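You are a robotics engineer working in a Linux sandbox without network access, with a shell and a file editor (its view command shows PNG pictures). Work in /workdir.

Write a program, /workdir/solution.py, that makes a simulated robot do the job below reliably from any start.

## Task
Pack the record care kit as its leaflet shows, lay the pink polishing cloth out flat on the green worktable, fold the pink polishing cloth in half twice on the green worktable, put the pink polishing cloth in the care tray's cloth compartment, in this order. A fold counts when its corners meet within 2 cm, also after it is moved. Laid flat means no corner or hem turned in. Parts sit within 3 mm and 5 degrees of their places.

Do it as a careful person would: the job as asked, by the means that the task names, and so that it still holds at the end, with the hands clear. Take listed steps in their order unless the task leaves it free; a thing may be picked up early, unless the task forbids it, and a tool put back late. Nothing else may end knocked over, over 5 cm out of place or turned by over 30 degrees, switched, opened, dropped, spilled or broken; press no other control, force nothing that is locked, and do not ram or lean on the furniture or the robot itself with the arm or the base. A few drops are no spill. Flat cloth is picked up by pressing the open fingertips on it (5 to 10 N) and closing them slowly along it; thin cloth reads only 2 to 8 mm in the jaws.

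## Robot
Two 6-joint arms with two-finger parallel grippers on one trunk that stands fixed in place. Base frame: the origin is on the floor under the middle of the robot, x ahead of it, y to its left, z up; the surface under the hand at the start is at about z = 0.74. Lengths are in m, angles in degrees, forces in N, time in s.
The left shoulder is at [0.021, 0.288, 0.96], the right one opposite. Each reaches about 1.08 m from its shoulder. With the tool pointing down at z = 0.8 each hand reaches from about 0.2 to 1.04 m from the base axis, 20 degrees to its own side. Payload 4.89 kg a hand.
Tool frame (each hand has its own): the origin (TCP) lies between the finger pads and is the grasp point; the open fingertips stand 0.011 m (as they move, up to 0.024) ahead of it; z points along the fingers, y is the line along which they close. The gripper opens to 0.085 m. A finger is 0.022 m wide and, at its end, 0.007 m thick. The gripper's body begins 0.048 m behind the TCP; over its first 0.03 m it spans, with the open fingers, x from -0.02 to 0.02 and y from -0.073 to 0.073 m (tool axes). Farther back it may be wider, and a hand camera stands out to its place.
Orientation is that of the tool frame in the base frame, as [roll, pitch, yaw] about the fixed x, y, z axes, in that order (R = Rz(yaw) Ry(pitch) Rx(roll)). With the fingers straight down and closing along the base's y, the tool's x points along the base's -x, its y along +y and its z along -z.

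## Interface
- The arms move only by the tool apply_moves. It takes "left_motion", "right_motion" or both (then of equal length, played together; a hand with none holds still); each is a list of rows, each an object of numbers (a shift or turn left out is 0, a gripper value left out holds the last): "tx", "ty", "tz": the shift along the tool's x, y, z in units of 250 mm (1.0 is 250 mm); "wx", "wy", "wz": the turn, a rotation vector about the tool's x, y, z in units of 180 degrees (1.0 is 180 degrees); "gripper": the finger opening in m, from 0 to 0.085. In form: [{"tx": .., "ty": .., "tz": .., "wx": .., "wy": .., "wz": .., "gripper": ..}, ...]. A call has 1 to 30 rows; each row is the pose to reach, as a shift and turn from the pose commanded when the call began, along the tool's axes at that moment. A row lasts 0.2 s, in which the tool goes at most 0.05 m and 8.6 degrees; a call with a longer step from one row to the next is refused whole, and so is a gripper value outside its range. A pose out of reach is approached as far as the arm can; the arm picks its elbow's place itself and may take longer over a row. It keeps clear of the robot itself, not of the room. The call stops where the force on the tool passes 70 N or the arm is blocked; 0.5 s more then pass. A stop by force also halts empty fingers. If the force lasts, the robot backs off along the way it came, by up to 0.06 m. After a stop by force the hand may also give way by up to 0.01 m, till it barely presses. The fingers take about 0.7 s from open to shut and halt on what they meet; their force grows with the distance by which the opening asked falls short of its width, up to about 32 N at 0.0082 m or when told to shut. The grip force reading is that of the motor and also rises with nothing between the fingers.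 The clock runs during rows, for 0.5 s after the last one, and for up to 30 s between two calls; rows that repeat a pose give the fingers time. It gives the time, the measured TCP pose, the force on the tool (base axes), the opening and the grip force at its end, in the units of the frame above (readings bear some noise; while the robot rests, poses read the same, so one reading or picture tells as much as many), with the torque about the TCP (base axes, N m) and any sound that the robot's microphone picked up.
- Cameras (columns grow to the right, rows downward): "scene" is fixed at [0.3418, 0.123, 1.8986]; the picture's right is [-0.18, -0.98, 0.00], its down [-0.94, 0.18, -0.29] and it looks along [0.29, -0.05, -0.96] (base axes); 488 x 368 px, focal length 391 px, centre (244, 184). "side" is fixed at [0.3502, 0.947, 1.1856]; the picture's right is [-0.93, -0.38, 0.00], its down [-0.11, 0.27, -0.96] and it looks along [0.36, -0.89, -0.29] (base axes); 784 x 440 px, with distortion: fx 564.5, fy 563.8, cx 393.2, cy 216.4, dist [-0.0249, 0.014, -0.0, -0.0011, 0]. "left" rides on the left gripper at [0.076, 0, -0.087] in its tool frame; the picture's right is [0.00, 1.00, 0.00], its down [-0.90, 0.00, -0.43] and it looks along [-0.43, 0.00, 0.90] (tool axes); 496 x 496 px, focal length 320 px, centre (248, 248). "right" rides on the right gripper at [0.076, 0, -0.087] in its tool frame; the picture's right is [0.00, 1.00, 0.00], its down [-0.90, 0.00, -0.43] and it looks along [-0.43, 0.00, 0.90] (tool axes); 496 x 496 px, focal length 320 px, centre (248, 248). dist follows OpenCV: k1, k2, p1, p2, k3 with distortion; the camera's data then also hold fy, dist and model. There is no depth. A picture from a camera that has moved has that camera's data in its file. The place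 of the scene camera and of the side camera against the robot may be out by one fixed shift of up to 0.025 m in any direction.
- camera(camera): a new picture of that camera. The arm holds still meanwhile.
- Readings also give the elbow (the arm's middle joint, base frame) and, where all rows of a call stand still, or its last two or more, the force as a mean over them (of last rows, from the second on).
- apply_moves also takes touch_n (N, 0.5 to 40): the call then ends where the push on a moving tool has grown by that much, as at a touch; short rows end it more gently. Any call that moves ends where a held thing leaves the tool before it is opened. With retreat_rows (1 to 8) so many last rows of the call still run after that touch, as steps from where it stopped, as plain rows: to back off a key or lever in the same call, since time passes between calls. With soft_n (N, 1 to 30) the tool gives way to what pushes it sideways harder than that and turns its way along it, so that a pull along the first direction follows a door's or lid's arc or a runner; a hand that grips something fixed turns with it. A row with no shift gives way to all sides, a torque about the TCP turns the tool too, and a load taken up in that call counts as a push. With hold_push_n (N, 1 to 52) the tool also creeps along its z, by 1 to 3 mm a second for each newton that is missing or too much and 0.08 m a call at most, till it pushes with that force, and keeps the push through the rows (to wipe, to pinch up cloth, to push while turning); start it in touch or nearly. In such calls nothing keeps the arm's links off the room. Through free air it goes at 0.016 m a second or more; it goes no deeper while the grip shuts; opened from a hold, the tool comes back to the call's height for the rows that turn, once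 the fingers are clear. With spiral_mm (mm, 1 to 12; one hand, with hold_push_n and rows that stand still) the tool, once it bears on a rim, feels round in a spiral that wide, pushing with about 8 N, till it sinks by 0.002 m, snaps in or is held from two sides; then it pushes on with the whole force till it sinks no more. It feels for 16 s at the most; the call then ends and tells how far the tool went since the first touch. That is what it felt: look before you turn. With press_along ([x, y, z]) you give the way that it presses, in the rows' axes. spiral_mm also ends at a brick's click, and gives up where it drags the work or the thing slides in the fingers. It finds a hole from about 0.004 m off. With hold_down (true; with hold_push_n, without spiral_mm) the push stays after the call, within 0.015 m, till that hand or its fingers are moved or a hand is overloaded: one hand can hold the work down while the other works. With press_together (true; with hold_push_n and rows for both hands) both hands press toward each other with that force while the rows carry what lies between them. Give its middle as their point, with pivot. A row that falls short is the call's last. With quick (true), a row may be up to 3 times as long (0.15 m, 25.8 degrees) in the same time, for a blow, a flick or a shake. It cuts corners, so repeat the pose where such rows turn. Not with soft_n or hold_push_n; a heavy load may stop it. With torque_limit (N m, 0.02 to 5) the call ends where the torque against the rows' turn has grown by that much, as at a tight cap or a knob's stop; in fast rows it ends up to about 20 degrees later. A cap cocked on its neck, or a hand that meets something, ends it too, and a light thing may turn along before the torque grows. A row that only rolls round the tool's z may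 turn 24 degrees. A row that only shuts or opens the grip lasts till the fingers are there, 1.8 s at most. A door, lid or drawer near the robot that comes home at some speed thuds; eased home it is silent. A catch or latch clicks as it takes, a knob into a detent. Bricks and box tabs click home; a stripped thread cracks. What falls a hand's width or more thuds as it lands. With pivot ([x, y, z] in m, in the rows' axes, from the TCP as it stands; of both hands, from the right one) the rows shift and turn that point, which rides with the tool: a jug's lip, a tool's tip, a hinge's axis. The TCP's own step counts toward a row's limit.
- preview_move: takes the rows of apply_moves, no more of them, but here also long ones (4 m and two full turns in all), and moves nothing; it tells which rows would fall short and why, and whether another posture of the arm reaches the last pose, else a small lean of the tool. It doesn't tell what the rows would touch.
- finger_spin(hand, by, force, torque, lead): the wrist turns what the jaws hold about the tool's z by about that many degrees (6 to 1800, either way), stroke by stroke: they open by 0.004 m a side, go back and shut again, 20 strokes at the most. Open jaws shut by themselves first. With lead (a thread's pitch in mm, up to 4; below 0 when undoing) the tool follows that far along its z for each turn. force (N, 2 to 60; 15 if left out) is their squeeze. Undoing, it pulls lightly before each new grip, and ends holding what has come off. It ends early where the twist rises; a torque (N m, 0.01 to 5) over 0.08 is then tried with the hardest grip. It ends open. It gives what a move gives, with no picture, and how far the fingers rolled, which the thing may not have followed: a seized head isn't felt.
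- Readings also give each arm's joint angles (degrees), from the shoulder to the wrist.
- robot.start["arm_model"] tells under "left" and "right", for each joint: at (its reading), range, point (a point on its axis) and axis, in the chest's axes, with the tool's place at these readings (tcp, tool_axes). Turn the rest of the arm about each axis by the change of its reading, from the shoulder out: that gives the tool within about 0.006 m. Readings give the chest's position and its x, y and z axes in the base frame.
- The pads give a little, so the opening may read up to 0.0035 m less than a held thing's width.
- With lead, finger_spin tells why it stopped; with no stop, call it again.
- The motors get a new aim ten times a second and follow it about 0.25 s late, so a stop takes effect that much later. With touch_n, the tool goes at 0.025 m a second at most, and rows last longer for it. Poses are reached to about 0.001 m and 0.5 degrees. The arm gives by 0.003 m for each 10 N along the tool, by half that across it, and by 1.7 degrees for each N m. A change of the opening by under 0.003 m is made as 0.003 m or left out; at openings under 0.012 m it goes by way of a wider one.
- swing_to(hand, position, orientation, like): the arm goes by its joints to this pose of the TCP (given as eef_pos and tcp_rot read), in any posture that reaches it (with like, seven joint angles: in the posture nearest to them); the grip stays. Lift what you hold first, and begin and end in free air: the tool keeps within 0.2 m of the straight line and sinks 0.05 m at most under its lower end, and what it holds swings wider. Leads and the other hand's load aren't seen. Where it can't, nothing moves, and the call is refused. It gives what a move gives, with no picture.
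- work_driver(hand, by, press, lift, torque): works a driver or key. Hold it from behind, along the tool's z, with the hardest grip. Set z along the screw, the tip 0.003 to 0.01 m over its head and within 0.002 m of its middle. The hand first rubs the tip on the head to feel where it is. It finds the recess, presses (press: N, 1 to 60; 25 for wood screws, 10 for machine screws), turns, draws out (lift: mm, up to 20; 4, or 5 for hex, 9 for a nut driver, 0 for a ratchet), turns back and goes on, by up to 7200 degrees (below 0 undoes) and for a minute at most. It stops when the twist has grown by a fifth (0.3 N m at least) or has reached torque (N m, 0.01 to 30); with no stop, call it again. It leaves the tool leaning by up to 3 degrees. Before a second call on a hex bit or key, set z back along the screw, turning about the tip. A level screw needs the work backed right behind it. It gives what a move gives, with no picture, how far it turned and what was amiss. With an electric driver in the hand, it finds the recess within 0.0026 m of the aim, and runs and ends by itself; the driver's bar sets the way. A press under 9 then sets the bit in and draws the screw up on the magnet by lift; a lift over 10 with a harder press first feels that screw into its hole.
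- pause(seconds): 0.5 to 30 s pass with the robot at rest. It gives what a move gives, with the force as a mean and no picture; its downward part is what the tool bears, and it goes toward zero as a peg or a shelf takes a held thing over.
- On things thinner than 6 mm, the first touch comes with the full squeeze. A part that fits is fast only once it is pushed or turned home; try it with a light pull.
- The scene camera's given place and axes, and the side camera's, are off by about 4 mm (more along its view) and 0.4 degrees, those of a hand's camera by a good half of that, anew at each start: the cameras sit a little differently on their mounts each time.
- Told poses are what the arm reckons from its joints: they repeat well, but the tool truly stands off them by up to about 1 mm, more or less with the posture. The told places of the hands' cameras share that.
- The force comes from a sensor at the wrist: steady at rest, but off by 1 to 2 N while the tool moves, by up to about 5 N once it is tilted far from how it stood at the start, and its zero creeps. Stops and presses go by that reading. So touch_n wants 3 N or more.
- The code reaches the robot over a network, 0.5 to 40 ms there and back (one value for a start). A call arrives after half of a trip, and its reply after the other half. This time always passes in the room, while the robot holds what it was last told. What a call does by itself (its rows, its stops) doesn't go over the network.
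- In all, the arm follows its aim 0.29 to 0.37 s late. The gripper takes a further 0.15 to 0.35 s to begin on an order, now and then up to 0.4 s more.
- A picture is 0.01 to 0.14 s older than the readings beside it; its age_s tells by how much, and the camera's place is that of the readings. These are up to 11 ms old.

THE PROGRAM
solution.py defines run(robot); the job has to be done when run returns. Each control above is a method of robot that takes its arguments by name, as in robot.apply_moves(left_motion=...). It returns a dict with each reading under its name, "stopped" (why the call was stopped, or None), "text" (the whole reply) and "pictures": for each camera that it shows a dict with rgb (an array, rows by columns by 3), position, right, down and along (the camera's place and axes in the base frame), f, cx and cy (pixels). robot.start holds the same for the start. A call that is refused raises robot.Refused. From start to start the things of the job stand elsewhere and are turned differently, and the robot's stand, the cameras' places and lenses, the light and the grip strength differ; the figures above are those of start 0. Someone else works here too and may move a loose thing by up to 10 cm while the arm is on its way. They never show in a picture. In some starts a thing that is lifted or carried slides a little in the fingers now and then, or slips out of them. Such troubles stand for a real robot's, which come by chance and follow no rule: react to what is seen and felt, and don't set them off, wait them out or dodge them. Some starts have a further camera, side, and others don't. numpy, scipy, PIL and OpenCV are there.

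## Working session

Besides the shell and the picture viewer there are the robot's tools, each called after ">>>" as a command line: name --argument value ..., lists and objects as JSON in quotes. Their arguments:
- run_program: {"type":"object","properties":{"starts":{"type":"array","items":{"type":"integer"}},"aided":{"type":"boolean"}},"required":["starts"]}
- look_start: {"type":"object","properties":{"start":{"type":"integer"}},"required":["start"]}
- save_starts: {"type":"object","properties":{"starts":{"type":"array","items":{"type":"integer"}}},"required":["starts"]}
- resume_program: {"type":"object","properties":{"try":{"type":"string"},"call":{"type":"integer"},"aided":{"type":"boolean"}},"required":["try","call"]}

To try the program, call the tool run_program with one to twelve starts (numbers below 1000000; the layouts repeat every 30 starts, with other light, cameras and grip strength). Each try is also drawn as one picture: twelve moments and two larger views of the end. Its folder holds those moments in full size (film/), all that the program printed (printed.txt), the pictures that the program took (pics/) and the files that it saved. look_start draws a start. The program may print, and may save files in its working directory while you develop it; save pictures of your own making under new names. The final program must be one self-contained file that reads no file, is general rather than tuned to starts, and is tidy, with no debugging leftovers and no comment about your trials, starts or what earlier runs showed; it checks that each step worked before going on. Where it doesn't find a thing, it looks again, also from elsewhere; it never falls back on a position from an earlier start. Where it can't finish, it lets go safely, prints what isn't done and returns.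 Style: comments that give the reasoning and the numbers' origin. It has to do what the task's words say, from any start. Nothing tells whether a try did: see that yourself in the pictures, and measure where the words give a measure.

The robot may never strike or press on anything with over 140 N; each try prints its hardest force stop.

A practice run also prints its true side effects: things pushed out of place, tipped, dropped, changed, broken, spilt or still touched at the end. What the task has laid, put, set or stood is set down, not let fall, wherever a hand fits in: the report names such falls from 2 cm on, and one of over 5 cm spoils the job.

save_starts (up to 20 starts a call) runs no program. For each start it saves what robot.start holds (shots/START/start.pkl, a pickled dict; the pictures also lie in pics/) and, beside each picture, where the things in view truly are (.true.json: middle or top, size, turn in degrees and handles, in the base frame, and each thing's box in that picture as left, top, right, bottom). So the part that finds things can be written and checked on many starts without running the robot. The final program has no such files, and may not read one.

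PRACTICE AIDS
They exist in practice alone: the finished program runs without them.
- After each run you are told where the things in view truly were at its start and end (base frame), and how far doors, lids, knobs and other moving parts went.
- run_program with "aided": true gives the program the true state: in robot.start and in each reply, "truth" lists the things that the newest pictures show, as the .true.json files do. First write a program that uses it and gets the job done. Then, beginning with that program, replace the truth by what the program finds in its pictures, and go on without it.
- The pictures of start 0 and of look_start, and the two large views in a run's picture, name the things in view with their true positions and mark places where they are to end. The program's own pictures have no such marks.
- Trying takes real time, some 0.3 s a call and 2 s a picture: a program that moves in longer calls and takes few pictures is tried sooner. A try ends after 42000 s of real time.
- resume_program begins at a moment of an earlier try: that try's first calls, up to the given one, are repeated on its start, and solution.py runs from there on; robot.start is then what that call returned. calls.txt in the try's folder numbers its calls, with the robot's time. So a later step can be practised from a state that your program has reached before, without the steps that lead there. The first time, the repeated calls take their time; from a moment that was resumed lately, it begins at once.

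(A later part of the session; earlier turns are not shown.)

```bash
cd /workdir && ls src_v037 src_v040 && sed -n 1,200p src_v037/66_fold.py 2>/dev/null | head -120; for r in 041_start11 042_start14 047_start11 048_start11; do echo "#### $r"; grep -E "CLOTH|PINCH|TRIAL|^[<>]" runs/$r/log.txt | cut -c1-170 | tail -22; done
```

```text
src_v037:
00_head.py
10_arms.py
18_colour.py
20_view.py
25_kit.py
30_shape.py
32_parts.py
40_fit.py
42_tray.py
44_search.py
50_bench.py
55_pack.py
60_outline.py
62_hands.py
64_flatten.py
66_fold.py

src_v040:
00_head.py
10_arms.py
18_colour.py
20_view.py
25_kit.py
30_shape.py
32_parts.py
40_fit.py
42_tray.py
44_search.py
50_bench.py
55_pack.py
60_outline.py
62_hands.py
64_flatten.py
66_fold.py
# ------------------------------------------------------------------------------------------------
# Folding and stowing the cloth
# ------------------------------------------------------------------------------------------------

FOLD_OPENINGS = (0.036, 0.048, 0.060)
FOLD_TRIES = 5


def lies_folded(cloth, long_side):
    """Whether the outline is that of a neat fold, half the cloth's side wide and that long.

    Layers that miss each other by some length add half of it across the fold and all of it along.
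    """
    spans = np.array([cloth.span(cloth.axis(way)) for way in (AHEAD, LEFT)])
    excess = np.sort(spans) - [CLOTH_SIDE / 2, long_side]
    return excess.min() > -0.02 and excess.max() < 0.010 and cloth.area > 0.85 * spans.prod()


class Folder(Flattener):
    """Folds the flat cloth twice and lays it into the tray."""

    def fold_once(self, cloth):
        """Lift the cloth by the middles of its side hems and lay it down again, doubled.

        Its halves hang alike from there, so their corners meet without being aimed at.
        """
        outs = {hand: cloth.axis(side) for hand, side in SIDES.items()}
        laid = self.take(**{hand: self.pinches(hand, bearing(-out), [(cloth.edge(out) - 0.010 * out, opening)
                                                                    for opening in FOLD_OPENINGS])
                            for hand, out in outs.items()})
        if laid:
            apart, start = dist(*map(self.tip, HANDS)), self.spot + 0.06 * AHEAD
            raised = {hand: [shifted(self.arms.aim[hand], 0.12 * UP),
                             self.reaching(hand, level(start + side * apart / 2, TABLE_Z + 0.135), bearing(-side))]
                      for hand, side in SIDES.items()}
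            laid = self.arms.move(step=0.03, settle=4, **raised) and self.drape(HANDS, -AHEAD, 0.115, 0.045, lean=30)
            self.place = start - 0.10 * AHEAD
        self.tried = [self.tip(hand)[:2] for hand in HANDS]
        self.let_go(*HANDS)
        return laid

    def scoop(self, hand, edge, out, yaw):
        """A pinch across an edge, rolled by 10 degrees so that only the outer finger bears on the table.

        That finger starts 5 mm outside and sweeps up the edges of all layers.
        """
        return self.pinches(hand, yaw, [(edge - 0.018 * out, 0.046)], roll=10 * out)

    def swing_over(self, start, end, turn, shares):
        """Poses on an arc from the pose `start` till the fingertips are at `end`, tipping over by `turn`."""
        shift, poses = end - tip_of(start), []
        for share in shares:
            frame = pose(np.zeros(3), spin(level(left_of(shift)), turn * share) @ start[:3, :3])
            point = tip_of(start) + shift * (1 - np.cos(np.pi * share)) / 2 + 0.08 * np.sin(np.pi * share) * UP
            poses.append(shifted(frame, point - tip_of(frame)))
        return poses

    def fold_twice(self, cloth, out):
        """Scoop up the end of the doubled cloth that faces that way, and carry it over to the other end."""
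        out = cloth.axis(out)
        edge, target = cloth.edge(out), cloth.edge(-out)
        if not self.take(10.0, left=self.scoop("left", edge, out, wrap(bearing(out) + 90, 180))):
            self.let_go("left")
            return False
        start, end = self.arms.aim["left"], level(target + 0.010 * out, TABLE_Z + 0.010)
        turn = next((turn for turn in (45, 30) if self.is_clear("left", *self.swing_over(start, end, turn, [1]), 0.025)), 15)
        arc = self.swing_over(start, end, turn, np.arange(13) / 12)
        carried = self.arms.move(left=arc[1:7], settle=1) and self.holds("left")
        # Halfway over, pink where the end lay means that the lower layer has stayed behind.
        view = self.bench.look("left")
        patch = [edge - out * back + left_of(out) * aside for back in (0.012, 0.02) for aside in np.arange(-0.05, 0.051, 0.005)]
        pixels = view.project(np.insert(patch, 2, TABLE_Z, axis=1))
        self.stayed = (view.sample(pink_in(view).astype(np.float32), pixels).sum(), view.sees(pixels).sum())
        carried = carried and self.stayed[0] < 3
        if carried:
            carried = self.arms.move(left=arc[7:]) and self.holds("left")
            self.place = (3 * target + edge) / 4
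        elif self.holds("left"):
            self.arms.move(left=arc[5::-1])
        self.let_go("left")
        return carried

    def stow(self, cloth, out):
        """Take the folded cloth by its last fold, which faces that way, and lay it into its compartment."""
        out = cloth.axis(out)
        edge, tray = cloth.edge(out), self.bench.tray
        bay = apply(tray, [CLOTH_BAY[0], 0, 0])[:2]
        way = tray[:2, 1] * np.sign(tray[:2, 1] @ -AHEAD)
        turn = wrap(bearing(way) - bearing(out))
        choices = [(hand, yaw) for hand in ("right", "left") if self.is_clear(hand, with_tip(level(bay, SAFE_Z)), 0.0)
                   for yaw in self.yaws_for(hand, edge, wrap(bearing(out) + 90, 180), bay, turn)
                   if self.scoop(hand, edge, out, yaw)
                   and self.is_clear(hand, with_tip(level(bay + 0.055 * way, POCKET_FLOOR + 0.010), yaw + turn), 0.022)]
        if not choices:
            raise GiveUp("no hand can bring the folded cloth to its compartment")
        hand, yaw = choices[0]
        laid = self.take(10.0, **{hand: self.scoop(hand, edge, out, yaw)})
        if laid:
            # The fold rises on an arc about the open edges, so that these don't slide on one another.
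            path = [self.reaching(hand, level(edge - back * out, TABLE_Z + z), yaw)
                    for back, z in ((0.03, 0.06), (0.07, 0.11), (0.10, 0.19))]
            start = bay - way * (CLOTH_BAY[1][1] / 2 - 0.012)
            path += [self.reaching(hand, level(start, z), yaw + turn) for z in (TABLE_Z + 0.19, POCKET_FLOOR + 0.15)]
            laid = (self.arms.move(step=0.03, settle=4, **{hand: path})
                    and self.drape([hand], way, 0.115, 0.018, ground=POCKET_FLOOR, low=0.010))
            self.place = self.tip(hand)[:2] - 0.06 * way
        self.let_go(hand)
        return laid

    def fold(self, cloth):
        """Fold the flat cloth twice; returns its outline and the way its last fold faces, or None."""
        for _ in range(3):
            self.fold_once(cloth)
            cloth = self.see()
            if not lies_flat(cloth):
                break
        # An end where the lower layer lies back can't be scooped; it then sticks out at the other one.
        for out in (-LEFT, LEFT, -LEFT, LEFT):
            if not lies_folded(cloth, CLOTH_SIDE):
                return None
#### 041_start11
CLOTH see 440,177,8 686,243,3 687,243,1 437,176,3 open 0.52 top 8 d 255 2 259 6 x 256 258
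  PINCH r 594,101 g46 lean0 -> 3.6;
< take  -> True
CLOTH t10 448,160,8 686,230,3 687,230,1 444,160,3 open 0.48 top 24 d 248 2 253 6 x 249 252
CLOTH t25/0 451,160,8 685,227,3 686,227,1 445,159,3 open 0.47 top 39 d 243 2 250 8 x 244 249
CLOTH t40/0 457,158,8 680,222,3 682,222,1 451,156,3 open 0.45 top 55 d 232 3 240 8 x 234 238
CLOTH t40/18 464,159,7 679,220,3 680,220,1 457,157,3 open 0.42 top 64 d 224 2 232 8 x 225 231
CLOTH t60/18 477,160,5 665,217,3 667,218,1 471,158,2 open 0.36 top 84 d 196 3 205 7 x 199 203
CLOTH down 478,160,5 658,216,3 663,218,1 471,158,3 open 0.36 top 84 d 189 6 201 8 x 194 196
  PINCH 0.0048 0.0036
CLOTH up 542,196,1 580,204,4 578,214,1 545,195,1 open 0.22 top 113 d 39 11 38 3 x 40 36
CLOTH hanging 655,218,65 674,228,79 657,227,61 657,211,56 open 0.16 top 188 d 26 25 17 12 x 10 33
< drape (left,right),[-0.963 -0.27 ],0.115,0.045 -> True
CLOTH letgo 566,170,1 554,201,20 570,207,1 578,183,1 open 0.21 top 52 d 38 26 25 18 x 37 36
CLOTH see 566,170,1 561,206,16 575,208,1 581,181,1 open 0.24 top 40 d 39 21 28 19 x 39 35
CLOTH end 566,170,1 561,206,16 575,208,1 581,181,1 open 0.24 top 40 d 39 21 28 19 x 39 35
#### 042_start14
CLOTH see 690,295,2 689,291,1 446,225,2 445,226,3 open 0.51 top 13 d 4 252 2 255 x 254 253
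  PINCH r 594,149 g46 lean0 -> 4.0;
< take  -> True
CLOTH t10 697,274,2 695,272,1 453,209,1 453,210,3 open 0.47 top 24 d 3 250 2 252 x 253 250
CLOTH t50/20 681,261,3 688,261,2 464,204,2 466,205,4 open 0.41 top 70 d 7 231 3 222 x 224 229
CLOTH down 680,261,3 688,261,2 464,204,3 466,206,4 open 0.41 top 70 d 8 231 3 221 x 223 229
  PINCH 0.004 0.004
CLOTH up 620,276,1 627,275,1 500,248,3 510,252,5 open 0.3 top 93 d 7 130 11 113 x 123 119
CLOTH hanging 652,277,43 640,260,32 623,285,41 615,287,67 open 0.13 top 167 d 24 32 27 45 x 30 51
< drape (left,right),[-0.974 -0.226],0.115,0.045 -> True
CLOTH letgo 578,276,1 594,258,2 581,263,1 511,218,0 open 0.24 top 36 d 24 14 83 89 x 13 92
CLOTH see 588,273,1 596,260,3 582,263,1 510,217,1 open 0.25 top 35 d 15 14 85 96 x 12 96
CLOTH end 588,273,1 596,260,3 582,263,1 510,217,1 open 0.25 top 35 d 15 14 85 96 x 12 96
#### 047_start11
CLOTH start 440,177,8 686,243,3 687,243,1 437,176,3 open 0.52 top 8 d 255 2 259 6 x 256 258
CLOTH see 440,177,8 686,243,3 687,243,1 437,176,3 open 0.52 top 8 d 255 2 259 6 x 256 258
CLOTH up 456,197,8 665,250,3 667,250,1 453,197,3 open 0.48 top 26 d 216 3 220 6 x 218 219
  PINCH 0.0 0.005 20 0.046 15/46.8/2.2 16/30.0/2.3 15/12.4/2.2 28/6.3/1.9 5/6.1/2.2 moved [-21.  18.  17. -21.]
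CLOTH after 453,195,7 669,249,3 671,250,1 451,196,3 open 0.49 top 23 d 223 3 227 5 x 225 224
CLOTH up 452,195,8 651,243,5 671,251,1 450,195,3 open 0.49 top 24 d 205 22 228 5 x 226 207
  PINCH -0.08 0.005 10 0.046 9/46.4/2.4 9/27.9/2.3 8/12.4/2.5 7/3.6/2.3 5/2.3/2.5 moved [ 1. 19. -0.  1.]
CLOTH after 452,195,8 667,249,3 672,251,1 450,195,3 open 0.5 top 18 d 222 6 229 5 x 227 224
CLOTH up 469,200,4 671,251,3 674,251,1 453,196,3 open 0.48 top 25 d 208 4 228 17 x 211 225
  PINCH 0.08 0.005 32 0.046 27/47.3/2.3 18/30.9/2.3 11/13.2/2.4 19/2.3/2.1 8/2.3/2.3 moved [-18.  -4.  -2.  -3.]
CLOTH after 459,198,4 671,251,3 674,251,1 450,196,3 open 0.49 top 19 d 219 4 231 9 x 221 228
CLOTH end 459,198,4 671,251,3 674,251,1 450,196,3 open 0.49 top 19 d 219 4 231 9 x 221 228
#### 048_start11
CLOTH up 464,209,8 681,253,7 689,257,1 461,209,3 open 0.5 top 19 d 221 11 233 6 x 230 224
  PINCH -0.064 0.026 15 18 15/28.3/2.1 moved [-10.  10.   7.  -9.]
CLOTH see 464,209,8 692,255,6 700,257,1 461,209,3 open 0.51 top 16 d 233 10 244 6 x 241 236
CLOTH before 464,209,8 692,255,6 700,257,1 461,209,2 open 0.51 top 16 d 233 10 244 7 x 241 236
CLOTH up 472,211,9 693,256,6 700,257,1 469,211,2 open 0.5 top 16 d 226 9 236 8 x 233 229
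  PINCH 0.064 0.026 0 18 18/28.3/2.2 moved [-8. -1.  0. -8.]
CLOTH before 464,210,7 693,256,6 700,257,1 462,209,1 open 0.51 top 14 d 234 9 243 6 x 241 236
CLOTH up 476,212,11 693,256,6 700,257,1 471,211,1 open 0.5 top 16 d 221 9 234 11 x 229 227
  PINCH 0.064 0.016 0 18 18/28.3/2.1 moved [-12.   0.   0.  -9.]
CLOTH before 465,209,9 693,256,6 700,257,1 462,209,1 open 0.51 top 14 d 233 9 243 9 x 240 236
CLOTH up 474,213,9 693,256,6 700,257,1 471,211,1 open 0.5 top 16 d 223 9 234 9 x 230 227
  PINCH 0.064 0.007 0 18 24/28.8/1.9 moved [-10.   0.   0.  -9.]
CLOTH before 464,209,7 693,256,6 700,257,1 462,209,1 open 0.51 top 14 d 234 9 243 6 x 241 236
CLOTH up 475,213,12 694,256,6 701,257,1 470,213,1 open 0.5 top 17 d 223 9 235 12 x 231 228
  PINCH 0.064 0.018 12 18 19/28.8/1.1 moved [-12.  -1.  -1.  -9.]
CLOTH before 467,210,11 694,256,6 701,257,1 464,211,2 open 0.51 top 14 d 232 9 241 10 x 239 234
CLOTH up 477,215,10 694,256,6 701,257,1 474,214,1 open 0.5 top 17 d 221 9 231 10 x 228 224
  PINCH 0.064 0.005 -12 18 18/29.2/1.4 moved [-11.   0.   0. -10.]
CLOTH before 466,210,12 694,256,6 701,257,1 463,210,3 open 0.51 top 14 d 233 9 243 9 x 240 236
CLOTH up 476,215,10 695,256,6 702,257,1 472,216,4 open 0.5 top 17 d 223 9 234 7 x 230 227
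  PINCH 0.064 0.026 15 18 13/28.3/1.5 moved [-11.  -1.  -1. -10.]
CLOTH end 463,209,8 695,256,6 702,257,1 461,210,2 open 0.51 top 13 d 237 9 246 6 x 244 239
```

```bash
cd /workdir && for r in 038_start8 039_start8 043_start11 045_start14; do echo "#### $r"; grep -E "CLOTH|PINCH|TRIAL|^[<>]" runs/$r/log.txt | cut -c1-150 | head -24; done; tail -60 runs/038_start8/solution.py | cut -c1-220
```

```text
#### 038_start8
CLOTH see 472,353,1 720,333,1 704,82,5 451,96,1 open 0.98 top 10 d 249 252 253 258 x 357 359
> fold_once 
  PINCH l 594,332 g36 lean0 -> 2.9; r 577,99 g36 lean0 -> 2.3;
< take  -> True
CLOTH hanging 677,336,22 676,321,22 431,252,22 431,261,20 open 0.11 top 148 d 15 255 9 257 x 260 252
< drape (left,right),[ 0.259 -0.966],0.115,0.045 -> True
CLOTH before 691,283,3 689,282,1 441,216,1 442,217,2 open 0.5 top 18 d 3 257 2 258 x 259 255
CLOTH letgo 691,283,3 689,282,1 441,216,1 442,217,2 open 0.5 top 18 d 3 257 2 258 x 259 255
CLOTH after 691,283,3 689,282,1 441,216,1 442,217,2 open 0.52 top 12 d 3 257 2 258 x 259 255
< fold_once  -> True
CLOTH see 691,283,3 689,282,1 441,216,1 442,217,2 open 0.52 top 12 d 3 257 2 258 x 259 255
> fold_twice 
  PINCH l 451,211 g60 lean0 -> 2.3;
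< take  -> True
  PINCH r 479,106 g60 lean0 -> 0.0;
  PINCH r 481,110 g66 lean0 -> 0.0;
< take  -> False
CLOTH taken 685,284,3 682,284,1 447,214,15 450,215,21 open 0.47 top 44 d 4 246 7 246 x 248 243
CLOTH before 685,284,3 682,284,1 447,214,15 450,215,21 open 0.47 top 44 d 4 246 7 246 x 248 243
CLOTH letgo 685,284,3 682,284,1 447,214,15 450,215,21 open 0.47 top 44 d 4 246 7 246 x 248 243
CLOTH after 685,284,3 682,284,1 437,213,1 440,218,2 open 0.51 top 15 d 4 255 6 254 x 258 251
< fold_twice  -> False
CLOTH see 685,284,3 682,284,1 437,213,1 440,218,2 open 0.51 top 15 d 4 255 6 254 x 258 251
> stow 
#### 039_start8
CLOTH see 472,353,1 720,333,1 704,82,5 451,96,1 open 0.98 top 10 d 249 252 253 258 x 357 359
> fold_once 
  PINCH l 588,333 g36 lean0 -> 0.0; r 571,100 g36 lean0 -> 0.0;
  PINCH l 588,333 g48 lean0 -> 2.9; r 571,100 g48 lean0 -> 10.8;
< take  -> True
CLOTH hanging 668,353,22 673,344,21 430,268,21 426,272,36 open 0.12 top 149 d 10 255 16 256 x 253 258
< drape (left,right),[ 0.259 -0.966],0.115,0.045 -> True
CLOTH before 685,293,4 688,293,1 441,226,1 440,213,4 open 0.5 top 21 d 4 256 13 258 x 253 261
CLOTH letgo 685,293,4 688,293,1 441,226,1 440,213,4 open 0.5 top 21 d 4 256 13 258 x 253 261
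CLOTH after 685,293,4 688,293,2 441,226,1 439,214,4 open 0.52 top 14 d 4 256 13 258 x 253 261
< fold_once  -> True
CLOTH see 685,293,4 688,293,2 441,226,1 439,214,4 open 0.52 top 14 d 4 256 13 258 x 253 261
> fold_twice 
  PINCH l 567,245 g36 lean14 -> 2.3; r 593,147 g36 lean0 -> 5.2;
< take  -> True
CLOTH hanging 641,273,24 635,267,16 597,267,15 597,262,16 open 0.09 top 148 d 12 38 5 46 x 45 38
< drape (left,right),[-0.967 -0.253],0.115,0.045 -> True
CLOTH before 555,263,9 567,254,7 559,260,4 554,255,2 open 0.26 top 24 d 15 10 7 11 x 7 14
CLOTH letgo 555,263,9 567,254,7 559,260,5 554,255,2 open 0.26 top 24 d 15 10 8 11 x 6 14
CLOTH after 555,263,10 568,254,7 560,260,5 554,255,2 open 0.27 top 22 d 16 10 8 11 x 8 15
< fold_twice  -> True
CLOTH see 555,263,10 568,254,7 560,260,5 554,255,2 open 0.27 top 22 d 16 10 8 11 x 8 15
> stow 
  PINCH r 550,247 g66 lean0 -> 4.0;
#### 043_start11
CLOTH see 440,177,8 686,243,3 687,243,1 437,176,3 open 0.52 top 8 d 255 2 259 6 x 256 258
CLOTH down 440,177,8 686,243,3 687,243,1 437,176,3 open 0.52 top 8 d 255 2 259 6 x 256 258
CLOTH dragged 445,172,8 686,237,3 687,237,1 442,172,3 open 0.51 top 8 d 250 2 253 6 x 251 253
CLOTH pressed 446,171,7 687,235,3 688,235,1 443,171,3 open 0.52 top 7 d 249 2 253 5 x 250 252
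CLOTH moved 446,171,7 688,233,3 689,234,1 443,171,3 open 0.52 top 7 d 250 2 254 5 x 251 253
  PINCH l 567,197 g46 lean16 -> 2.7; r 594,101 g46 lean0 -> 4.0;
CLOTH up 472,177,8 663,227,3 664,229,1 468,175,3 open 0.41 top 58 d 197 3 203 7 x 199 202
CLOTH hanging 637,226,30 676,238,34 661,229,19 643,220,18 open 0.1 top 152 d 41 23 20 15 x 27 41
< drape (left,right),[-0.964 -0.268],0.115,0.045 -> True
CLOTH letgo 576,220,1 602,215,6 604,217,1 598,220,1 open 0.26 top 23 d 27 6 7 22 x 28 8
CLOTH see 570,222,1 597,219,6 599,221,1 592,223,1 open 0.27 top 26 d 28 6 7 22 x 29 8
CLOTH end 570,222,1 597,219,6 599,221,1 592,223,1 open 0.27 top 26 d 28 6 7 22 x 29 8
#### 045_start14
CLOTH see 690,295,2 689,291,1 446,225,2 445,226,3 open 0.51 top 13 d 4 252 2 255 x 254 253
  PINCH 0.0031 0.0031
CLOTH up 672,292,1 674,289,1 462,230,2 463,232,3 open 0.45 top 34 d 4 220 2 217 x 219 219
CLOTH hanging 670,292,29 667,283,26 637,265,25 634,276,31 open 0.09 top 153 d 10 35 13 39 x 43 34
CLOTH drape 677,288,2 662,275,16 630,263,1 627,275,1 open 0.16 top 97 d 24 37 12 52 x 53 38
CLOTH drape 667,286,1 646,278,2 643,272,1 627,276,1 open 0.24 top 62 d 22 7 16 41 x 28 19
CLOTH drape 635,281,2 641,274,2 638,270,1 625,274,1 open 0.26 top 28 d 9 5 14 12 x 11 16
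CLOTH drape 603,276,2 609,268,3 606,266,1 596,269,1 open 0.26 top 22 d 10 4 10 10 x 10 13
CLOTH down 603,276,2 609,268,3 606,266,1 596,269,1 open 0.26 top 22 d 10 4 10 10 x 10 13
CLOTH letgo 603,276,2 609,268,3 606,266,1 596,269,1 open 0.26 top 22 d 10 4 10 10 x 10 13
CLOTH see 605,276,4 613,268,5 609,266,1 599,269,1 open 0.27 top 21 d 11 6 10 10 x 11 15
CLOTH end 605,276,4 613,268,5 609,266,1 599,269,1 open 0.27 top 21 d 11 6 10 10 x 11 15
CLOTH end 605,276,4 613,268,5 609,266,1 599,269,1 open 0.27 top 21 d 11 6 10 10 x 11 15
def variant(n, salt=0):
    import zlib
    return zlib.crc32(repr((salt, SPY[0].start['pictures']['scene']['rgb'][::40, ::40].sum())).encode()) % n
def guarded(body):
    def run(robot):
        try: body(*prepare(robot)); log('DONE')
        except GiveUp as e: log('GIVEUP', e)
        except Exception:
            import traceback; log('CRASH', traceback.format_exc())
        SPY[0].camera('scene'); truth('end')
    return run
def cheat():
    """Corner chances and pairs from the truth."""
    def worth(self, c): return (1.0 if dist(LAST[:, :2], c.tip).min() < 0.009 else 0.3 if who(c.tip) != '-' else 0.05) * c.chance * 0.4 ** sum(dist(c.tip, p) < 0.04 for p in self.tried)
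    Flattener.worth = worth
    old = Flattener.pairs
    def pairs(self, cloth, corners):
        odd = lambda a, b: (dist(LAST[:, :2], a.tip).argmin() - dist(LAST[:, :2], b.tip).argmin()) % 2
        return sorted([(w * (1 if odd(a, b) else 0.05), a, b) for w, a, b in old(self, cloth, corners)], key=lambda e: -e[0])
    Flattener.pairs = pairs
STATE = {'035_start8': 'gASVtxgAAAAAAAB9lCiMBW1vdW50lH2UKIwEbGVmdJSMFm51bXB5Ll9jb3JlLm11bHRpYXJyYXmUjAxfcmVjb25zdHJ1Y3SUk5SMBW51bXB5lIwHbmRhcnJheZSTlEsAhZRDAWKUh5RSlChLAUsESwSGlGgHjAVkdHlwZZSTlIwCZjiUiYiHlFKUKEsDjAE8lE5O
KEYS = {'035_start8': [0.62, -0.18], '035_start21': [0.72, -0.13]}

def restore(robot, run):
    """State of an earlier try after its survey, for resumed experiments."""
    import base64
    r = Spy(robot); SPY.append(r); bench = Bench(r)
    state = _pickle.loads(base64.b64decode(STATE[run]))
    bench.mount, bench.tray = state['mount'], state['tray']; bench.packed = list(KIT)
    f = Folder(bench); f.bare = np.unpackbits(state['bare'])[:np.prod(f.plan.shape)].reshape(f.plan.shape) > 0
    f.far_x, f.spot = state['far_x'], state['spot']; f.place = f.spot
    return r, f
def resumed(body):
    def run(robot):
        try:
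            r = Spy(robot); y = TRUTH.get('green worktable', {}).get('top')
            r.camera('scene'); y = TRUTH['green worktable']['top']
            key = min(STATE, key=lambda k: dist(KEYS[k], y[:2]))
            body(*restore(robot, key)); log('DONE')
        except GiveUp as e: log('GIVEUP', e)
        except Exception:
            import traceback; log('CRASH', traceback.format_exc())
        SPY[0].camera('scene'); truth('end')
    return run
def shot(tag, cams=('side',)):
    for c in cams: SPY[0].camera(c)
    truth(tag)
_te = Folder.take_end
def te(self, *a):
    r = _te(self, *a); shot('taken'); return r
Folder.take_end = te
_lg2 = ClothHands.let_go
def lg2(self, *hands, **kw):
    shot('before', ('side', 'left', 'right')); _lg2(self, *hands, **kw); shot('after')
ClothHands.let_go = lg2
def body(r, f):
    cloth = f.see(); f.fold_once(cloth); cloth = f.see(); log('FOLDED', lies_folded(cloth, CLOTH_SIDE))
    f.fold_twice(cloth); cloth = f.see((0.3, 0.4), z=TABLE_Z + 0.004); log('FOLDED', lies_folded(cloth, CLOTH_SIDE / 2))
    f.stow(cloth); cloth = f.see((0.3, 0.4), POCKET_FLOOR + 0.004)
run = resumed(body)
```

```bash
cd /workdir && cat src/00_head.py src/10_arms.py src/60_outline.py
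```

```text
"""Pack the record care kit, lay the polishing cloth flat, fold it twice and stow it.

Lengths are in metres and angles in degrees; poses are 4 x 4 matrices in the base frame.
"""
import collections
import copy
import functools
import itertools

import cv2
import numpy as np
from scipy import ndimage, optimize
from scipy.spatial.transform import Rotation

HANDS = ("left", "right")
OTHER = {"left": "right", "right": "left"}
UP = np.array([0.0, 0.0, 1.0])


class GiveUp(Exception):
    """A step cannot be finished; the message says what is left undone."""


# ------------------------------------------------------------------------------------------------
# Geometry
# ------------------------------------------------------------------------------------------------

def unit(vector):
    vector = np.asarray(vector, float)
    return vector / np.maximum(np.linalg.norm(vector, axis=-1, keepdims=True), 1e-12)


def dist(a, b):
    return np.linalg.norm(np.asarray(a) - np.asarray(b), axis=-1)


def wrap(angle, period=360.0):
    return (angle + period / 2) % period - period / 2


def bearing(vector):
    return np.degrees(np.arctan2(vector[1], vector[0]))


def toward(angle):
    """The level unit vector with that bearing, as (x, y)."""
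    return np.array([np.cos(np.radians(angle)), np.sin(np.radians(angle))])


def spin(axis, angle):
    return Rotation.from_rotvec(unit(axis) * np.radians(angle)).as_matrix()


def angle_between(a, b):
    return np.degrees(np.arccos(np.clip(unit(a) @ unit(b), -1.0, 1.0)))


def swing(a, b):
    """The smallest rotation that takes direction a to direction b."""
    axis = np.cross(a, b)
    return spin(axis if np.linalg.norm(axis) > 1e-9 else [1, 0, 0], angle_between(a, b))


def pose(position, rotation=np.eye(3)):
    result = np.eye(4)
    result[:3, :3], result[:3, 3] = rotation, position
    return result


def shifted(frame, shift):
    return pose(frame[:3, 3] + shift, frame[:3, :3])


def at_height(frame, z):
    return pose([*frame[:2, 3], z], frame[:3, :3])


def apply(frame, points):
    return np.asarray(points) @ frame[:3, :3].T + frame[:3, 3]


def inverse(frame):
    return pose(-frame[:3, :3].T @ frame[:3, 3], frame[:3, :3].T)


def nudged(frame, change):
    """The frame shifted by change[:3] and turned about its own origin by the vector change[3:]."""
    return pose(frame[:3, 3] + change[:3], Rotation.from_rotvec(change[3:]).as_matrix() @ frame[:3, :3])


def turn_between(a, b):
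    return np.degrees(Rotation.from_matrix(a[:3, :3].T @ b[:3, :3]).magnitude())


# ------------------------------------------------------------------------------------------------
# Arms
# ------------------------------------------------------------------------------------------------

DOWN = np.diag([-1.0, 1.0, -1.0])   # fingers down, closing along y, camera on the robot's side
WIDE_OPEN = 0.085
# Lengths read off arm_model. The wrist lies beside the plane of upper arm and forearm.
SHOULDER_Z, ARM_LENGTH, WRIST_OFFSET, WRIST_LINK, WRIST_TO_TCP = 0.96, 0.425 + 0.392, 0.133, 0.100, 0.242
WRIST_RANGE = 168.0                 # the last joint has +-175 degrees


def tool(position, yaw=0.0, lean=(0.0, 0.0)):
    """Fingers down, turned by yaw; lean is a level vector (degrees long) that the body tips toward."""
    return pose(position, spin([-lean[1], lean[0], 0], np.hypot(*lean)) @ spin(UP, yaw) @ DOWN)


def fingertip(opening):
    """How far the fingertips stand ahead of the TCP: 11 mm open, 24 mm shut, on a 57 mm link's arc."""
    link = 0.05715
    return 0.024 - link * (0.9957 - np.sqrt(1 - ((opening / 2 - 0.0053) / link) ** 2))


class Arms:
    """Moves the hands through base-frame poses. Rows count from the last commanded pose, so that is kept."""

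    def __init__(self, robot):
        self.robot = robot
        self.reply = robot.start
        self.axis = {hand: np.array(robot.start["arm_model"][hand]["point"][0][:2]) for hand in HANDS}
        self.aim = {hand: self.pose(hand) for hand in HANDS}

    def pose(self, hand):
        rotation = Rotation.from_euler("xyz", self.reply[hand + "_tcp_rot"], degrees=True)
        return pose(self.reply[hand + "_eef_pos"], rotation.as_matrix())

    def gap(self, hand):
        return self.reply[hand + "_finger_gap"]

    def force(self, hand):
        return np.array(self.reply[hand + "_ft_force"])

    def slack_yaw(self, hand, position):
        """The yaw at which the wrist's last joint is in the middle of its range there."""
        reach = np.asarray(position)[:2] - self.axis[hand]
        beside = np.degrees(np.arcsin(min(WRIST_OFFSET / np.linalg.norm(reach), 0.9)))
        return bearing(reach) + (beside if hand == "left" else -beside)

    def stretch(self, hand, frame):
        """The share of their joint length that upper arm and forearm have to span for this tool pose."""
        wrist = apply(frame, [0, 0, -WRIST_TO_TCP])
        radius = np.sqrt(max(dist(wrist[:2], self.axis[hand]) ** 2 - WRIST_OFFSET ** 2, 0))
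        # The link before the wrist lies in the arm's plane, square to the tool.
        link = WRIST_LINK * unit([-frame[2, 2], frame[:2, 2] @ toward(self.slack_yaw(hand, wrist))])
        return dist([radius, wrist[2] - SHOULDER_Z], link) / ARM_LENGTH

    def split(self, hand, frame):
        """A tool pose's lean (a rotation vector) and its yaw, unwrapped into the wrist's range."""
        lean = swing(UP, -frame[:3, 2])
        middle = self.slack_yaw(hand, frame[:3, 3])
        yaw = bearing(-(lean.T @ frame[:3, 0]))
        return Rotation.from_matrix(lean).as_rotvec(), middle + wrap(yaw - middle)

    def wrist_allows(self, hand, frame):
        return abs(self.split(hand, frame)[1] - self.slack_yaw(hand, frame[:3, 3])) < WRIST_RANGE

    def rows_needed(self, hand, start, goal, step, turn):
        (lean_a, yaw_a), (lean_b, yaw_b) = self.split(hand, start), self.split(hand, goal)
        sweep = np.degrees(dist(lean_a, lean_b)), abs(yaw_b - yaw_a)
        angle = np.hypot(*sweep) + 0.4 * min(sweep)
        return max(1, int(np.ceil(max(dist(start[:3, 3], goal[:3, 3]) / step, angle / turn))))

    def line(self, hand, start, goal, count):
        """Poses on the straight way to the goal; the yaw goes round the way that the wrist can."""
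        (lean_a, yaw_a), (lean_b, yaw_b) = self.split(hand, start), self.split(hand, goal)
        return [pose(start[:3, 3] + s * (goal[:3, 3] - start[:3, 3]),
                     Rotation.from_rotvec(lean_a + s * (lean_b - lean_a)).as_matrix()
                     @ spin(UP, yaw_a + s * (yaw_b - yaw_a)) @ DOWN)
                for s in np.arange(1, count + 1) / count]

    def route(self, goals, step=0.048, turn=8.2):
        """For each hand, poses through its list of goals; both hands reach each goal together."""
        goals = {hand: way if isinstance(way, list) else [way] for hand, way in goals.items()}
        tracks = {hand: [self.aim[hand]] for hand in goals}
        for leg in zip(*goals.values()):
            count = max(self.rows_needed(hand, tracks[hand][-1], goal, step, turn)
                        for hand, goal in zip(goals, leg))
            for hand, goal in zip(goals, leg):
                tracks[hand] += self.line(hand, tracks[hand][-1], goal, count)
        return {hand: track[1:] for hand, track in tracks.items()}

    def rows(self, hand, track, openings=None):
        rows = []
        for index, frame in enumerate(track):
            change = inverse(self.aim[hand]) @ frame
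            values = [*change[:3, 3] / 0.25, *Rotation.from_matrix(change[:3, :3]).as_rotvec() / np.pi]
            rows.append(dict(zip(("tx", "ty", "tz", "wx", "wy", "wz"), map(float, values))))
            if openings is not None and openings[index] is not None:
                rows[-1]["gripper"] = float(np.clip(openings[index], 0.0, WIDE_OPEN))
        return rows

    def play(self, tracks, grip=None, sprung=False, **options):
        """Run the tracks, a pose a row, and tell whether they were run to their end.

        grip gives a hand's opening: one value for all rows, or a list with one for each.
        With sprung the hands are meant to bear on something, and stay short of their poses.
        """
        count = len(next(iter(tracks.values())))
        openings = {hand: value if isinstance(value, list) else [value] * count
                    for hand, value in (grip or {}).items()}
        for first in range(0, count, 30):
            chunk = slice(first, first + 30)
            motions = {hand + "_motion": self.rows(hand, track[chunk], openings.get(hand, [None] * count)[chunk])
                       for hand, track in tracks.items()}
            self.reply = self.robot.apply_moves(**motions, **options)
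            goals = {hand: track[chunk][-1] for hand, track in tracks.items()}
            if sprung and not self.reply["stopped"]:
                self.aim.update(goals)
                continue
            # A row that falls short ends the call without notice, so the poses are compared.
            arrived = not self.reply["stopped"] and all(
                dist(self.pose(hand)[:3, 3], goal[:3, 3]) < 0.006 and turn_between(self.pose(hand), goal) < 3
                for hand, goal in goals.items())
            # The commanded pose is never told. Readings scatter round it by 0.5 mm, so after a plain
            # move it is put halfway between goal and reading, and errors die away instead of adding up.
            for hand, goal in goals.items():
                plain = arrived and "hold_push_n" not in options
                self.aim[hand] = self.line(hand, goal, self.pose(hand), 2)[0] if plain else self.pose(hand)
            if not arrived:
                return False
        return True

    def move(self, grip=None, step=0.048, turn=8.2, settle=0, options=None, **goals):
        """Straight moves through the given poses (left=..., right=...), then `settle` rows at rest."""
        tracks = {hand: track + track[-1:] * settle for hand, track in self.route(goals, step, turn).items()}
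        return self.play(tracks, grip, **(options or {}))

    def travel(self, grip=None, **goals):
        """A brisk move through free air, with a row at rest so that a picture can follow."""
        return self.move(grip, step=0.075, turn=20.0, settle=1, options={"quick": True}, **goals)

    def set_grip(self, **openings):
        return self.play({hand: [self.aim[hand]] for hand in openings}, openings)

    def can_reach(self, **goals):
        """Whether the hands would get through these poses, by the robot's own preview."""
        tracks = self.route(goals, step=0.25, turn=60.0)
        reply = self.robot.preview_move(**{hand + "_motion": self.rows(hand, track)
                                           for hand, track in tracks.items()})
        return not any("fall short" in key for key in reply)


# ------------------------------------------------------------------------------------------------
# Seeing the cloth
# ------------------------------------------------------------------------------------------------

CLOTH_SIDE = 0.255

# A pointed place of the outline: where its flanks meet, its bisector (pointing off the cloth), its angle,
# the chance that it is one of the cloth's four own corners, and how far round the outline it lies.
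Corner = collections.namedtuple("Corner", "tip out angle chance run")


def left_of(vector):
    return np.stack([-vector[..., 1], vector[..., 0]], -1)


def pink_in(view):
    red, green, blue = np.moveaxis(view.smooth + 10, -1, 0)
    return (red > 1.3 * green) & (blue > 0.95 * green) & (red > 1.15 * blue) & (view.clear > 0)


class Outline:
    """The outline of the pink cloth in a view, as points 1 mm apart, anticlockwise on a level plane.

    The cloth is plain, and neither hems nor layers show on it, so all is read from this outline.
    """

    def __init__(self, view, pixels, z):
        self.view, self.z = view, z
        points = view.on_plane(pixels, z)[:, :2]
        self.area = cv2.contourArea(points.astype(np.float32), oriented=True)
        order = slice(None, None, 1 if self.area > 0 else -1)
        points, self.area = points[order], abs(self.area)
        real = view.sample(cv2.erode(view.clear, np.ones((7, 7)), borderValue=0), pixels[order]) > 0.99
        points = ndimage.gaussian_filter1d(points, 1.0, axis=0, mode="wrap")
        run = np.concatenate([[0], np.cumsum(dist(points[1:], points[:-1]))])
        marks = np.arange(0, run[-1], 0.001)
        self.points = np.column_stack([np.interp(marks, run, values) for values in points.T])
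        self.real = np.interp(marks, run, real) > 0.99      # false along the fingers and the picture's border
        self.middle = (self.points.min(0) + self.points.max(0)) / 2

    @classmethod
    def find(cls, view, z=TABLE_Z + 0.002):
        """The largest pink patch in the view, or None. The kit's red and purple parts are far smaller."""
        pink = ndimage.binary_opening(ndimage.binary_fill_holes(pink_in(view)), iterations=1)
        borders, _ = cv2.findContours(pink.astype(np.uint8), cv2.RETR_EXTERNAL, cv2.CHAIN_APPROX_NONE)
        outlines = [cls(view, border[:, 0].astype(float), z) for border in borders if len(border) > 100]
        return max((outline for outline in outlines if outline.area > 0.003), key=lambda o: o.area, default=None)

    def flank(self, index, way):
        """The 30 mm that leave that point: their middle, their direction, and two signs of a fold there.

        A hem lies flat. A fold is round, so its rim has another sheen than the rest and shades the table.
        """
        points = self.points.take(index + way * np.arange(5, 30), 0, mode="wrap")
        middle = points.mean(0)
        direction = np.linalg.svd(points - middle, full_matrices=False)[2][0]
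        direction *= np.sign(direction @ (points[-1] - points[0]))

        def colour(first, last):
            strip = points[3:, None] + way * left_of(direction) * np.arange(first, last + 1)[:, None] / 1000
            pixels = self.view.project(np.insert(strip, 2, self.z, axis=2))
            return np.log(self.view.sample(self.view.smooth, pixels) + 10).mean(1)

        sheen = abs(np.median((colour(3, 5) - colour(10, 16)) @ [1, -1, 0]))
        return middle, direction, sheen, np.median((colour(-22, -14) - colour(-6, -3)).mean(1))

    def corners(self):
        """The pointed places of the outline."""
        back, ahead = (unit(np.roll(self.points, shift, 0) - self.points) for shift in (18, -18))
        bend = np.degrees(np.arctan2((left_of(-back) * ahead).sum(1), (-back * ahead).sum(1)))
        seen = ndimage.minimum_filter1d(self.real, 41, mode="wrap")
        found = []
        for index in np.flatnonzero((bend == ndimage.maximum_filter1d(bend, 31, mode="wrap")) & (bend > 35) & seen):
            (p, q), (a, b), sheens, shades = zip(self.flank(index, -1), self.flank(index, 1))
            angle, out = angle_between(a, b), -unit(a + b)
            near = self.points.take(index + np.arange(-10, 11), 0, mode="wrap")
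            tip = near[(near @ out).argmax()]
            if 30 < angle < 150:
                crossing = p + a * ((q - p) @ left_of(b)) / (a @ left_of(b))
                tip = crossing if dist(crossing, tip) < 0.005 else tip
            # Where a fold ends in a hem the angle is 90 degrees or more, so the sharper, the likelier a corner.
            # The weights are a logistic fit to some 700 labelled points.
            odds = np.exp(1.65 - 0.037 * max(angle, 60) - 0.79 * np.log(max(sheens) + 0.01) - 4.7 * max(max(shades), 0))
            found.append(Corner(tip, out, angle, odds / (1 + odds), index / 1000))
        return found

    def between(self, a, b):
        """The shorter way along the outline from one corner to another."""
        return abs(wrap(a.run - b.run, len(self.points) / 1000))

    def quad(self):
        """The four outermost points, anticlockwise, for a cloth that lies as a rectangle."""
        box = cv2.boxPoints(cv2.minAreaRect((1000 * self.points).astype(np.float32)))
        outward = toward(bearing(box[1] - box[0]) + 45 + 90 * np.arange(4)).T
        tips = self.points[(self.points @ outward.T).argmax(0)]
        return tips + 0.0015 * outward       # blur rounds off that much

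    def axis(self, near):
        """The direction of that pair of its sides which runs nearest to the given one."""
        sides = np.roll(self.quad(), -1, 0) - self.quad()
        ways = unit([sides[0] - sides[2], sides[1] - sides[3], sides[2] - sides[0], sides[3] - sides[1]])
        return ways[(ways @ near).argmax()]

    def edge(self, out):
        """The middle of the side that faces that way: its outermost point within a finger's width.

        A rolled corner or a ripple shortens the side at one end, so the middle is taken from the nearest
        chord behind it that has the cloth's full length.
        """
        outward, along = self.points @ out, self.points @ left_of(out)
        chords = {depth: along[abs(outward.max() - outward - depth) < 0.003] for depth in np.arange(0.02, 0.11, 0.01)}
        depth = min((depth for depth in chords if len(chords[depth])),
                    key=lambda depth: abs(np.ptp(chords[depth]) - CLOTH_SIDE) + 0.03 * depth)
        middle = (chords[depth].min() + chords[depth].max()) / 2
        return middle * left_of(out) + out * outward[abs(along - middle) < 0.011].max()

    def prong(self, near):
        """What sticks out farthest across a heap's length, on the side that is nearer to that point."""
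        middle = self.points.mean(0)
        across = np.linalg.svd(self.points - middle, full_matrices=False)[2][1]
        across *= np.sign(across @ (near - middle))
        tip = self.points[(self.points @ across).argmax()]
        return min(self.corners() + [None], key=lambda corner: dist(corner.tip, tip) if corner else 0.02) \
            or Corner(tip, across, 180, 0.0, 0.0)

    def spans(self):
        """Its extent along its two axes, the smaller first."""
        return np.sort([np.ptp(self.points @ self.axis(way)) for way in np.eye(2)])

    def sides(self):
        return dist(self.quad(), np.roll(self.quad(), -1, 0))
```

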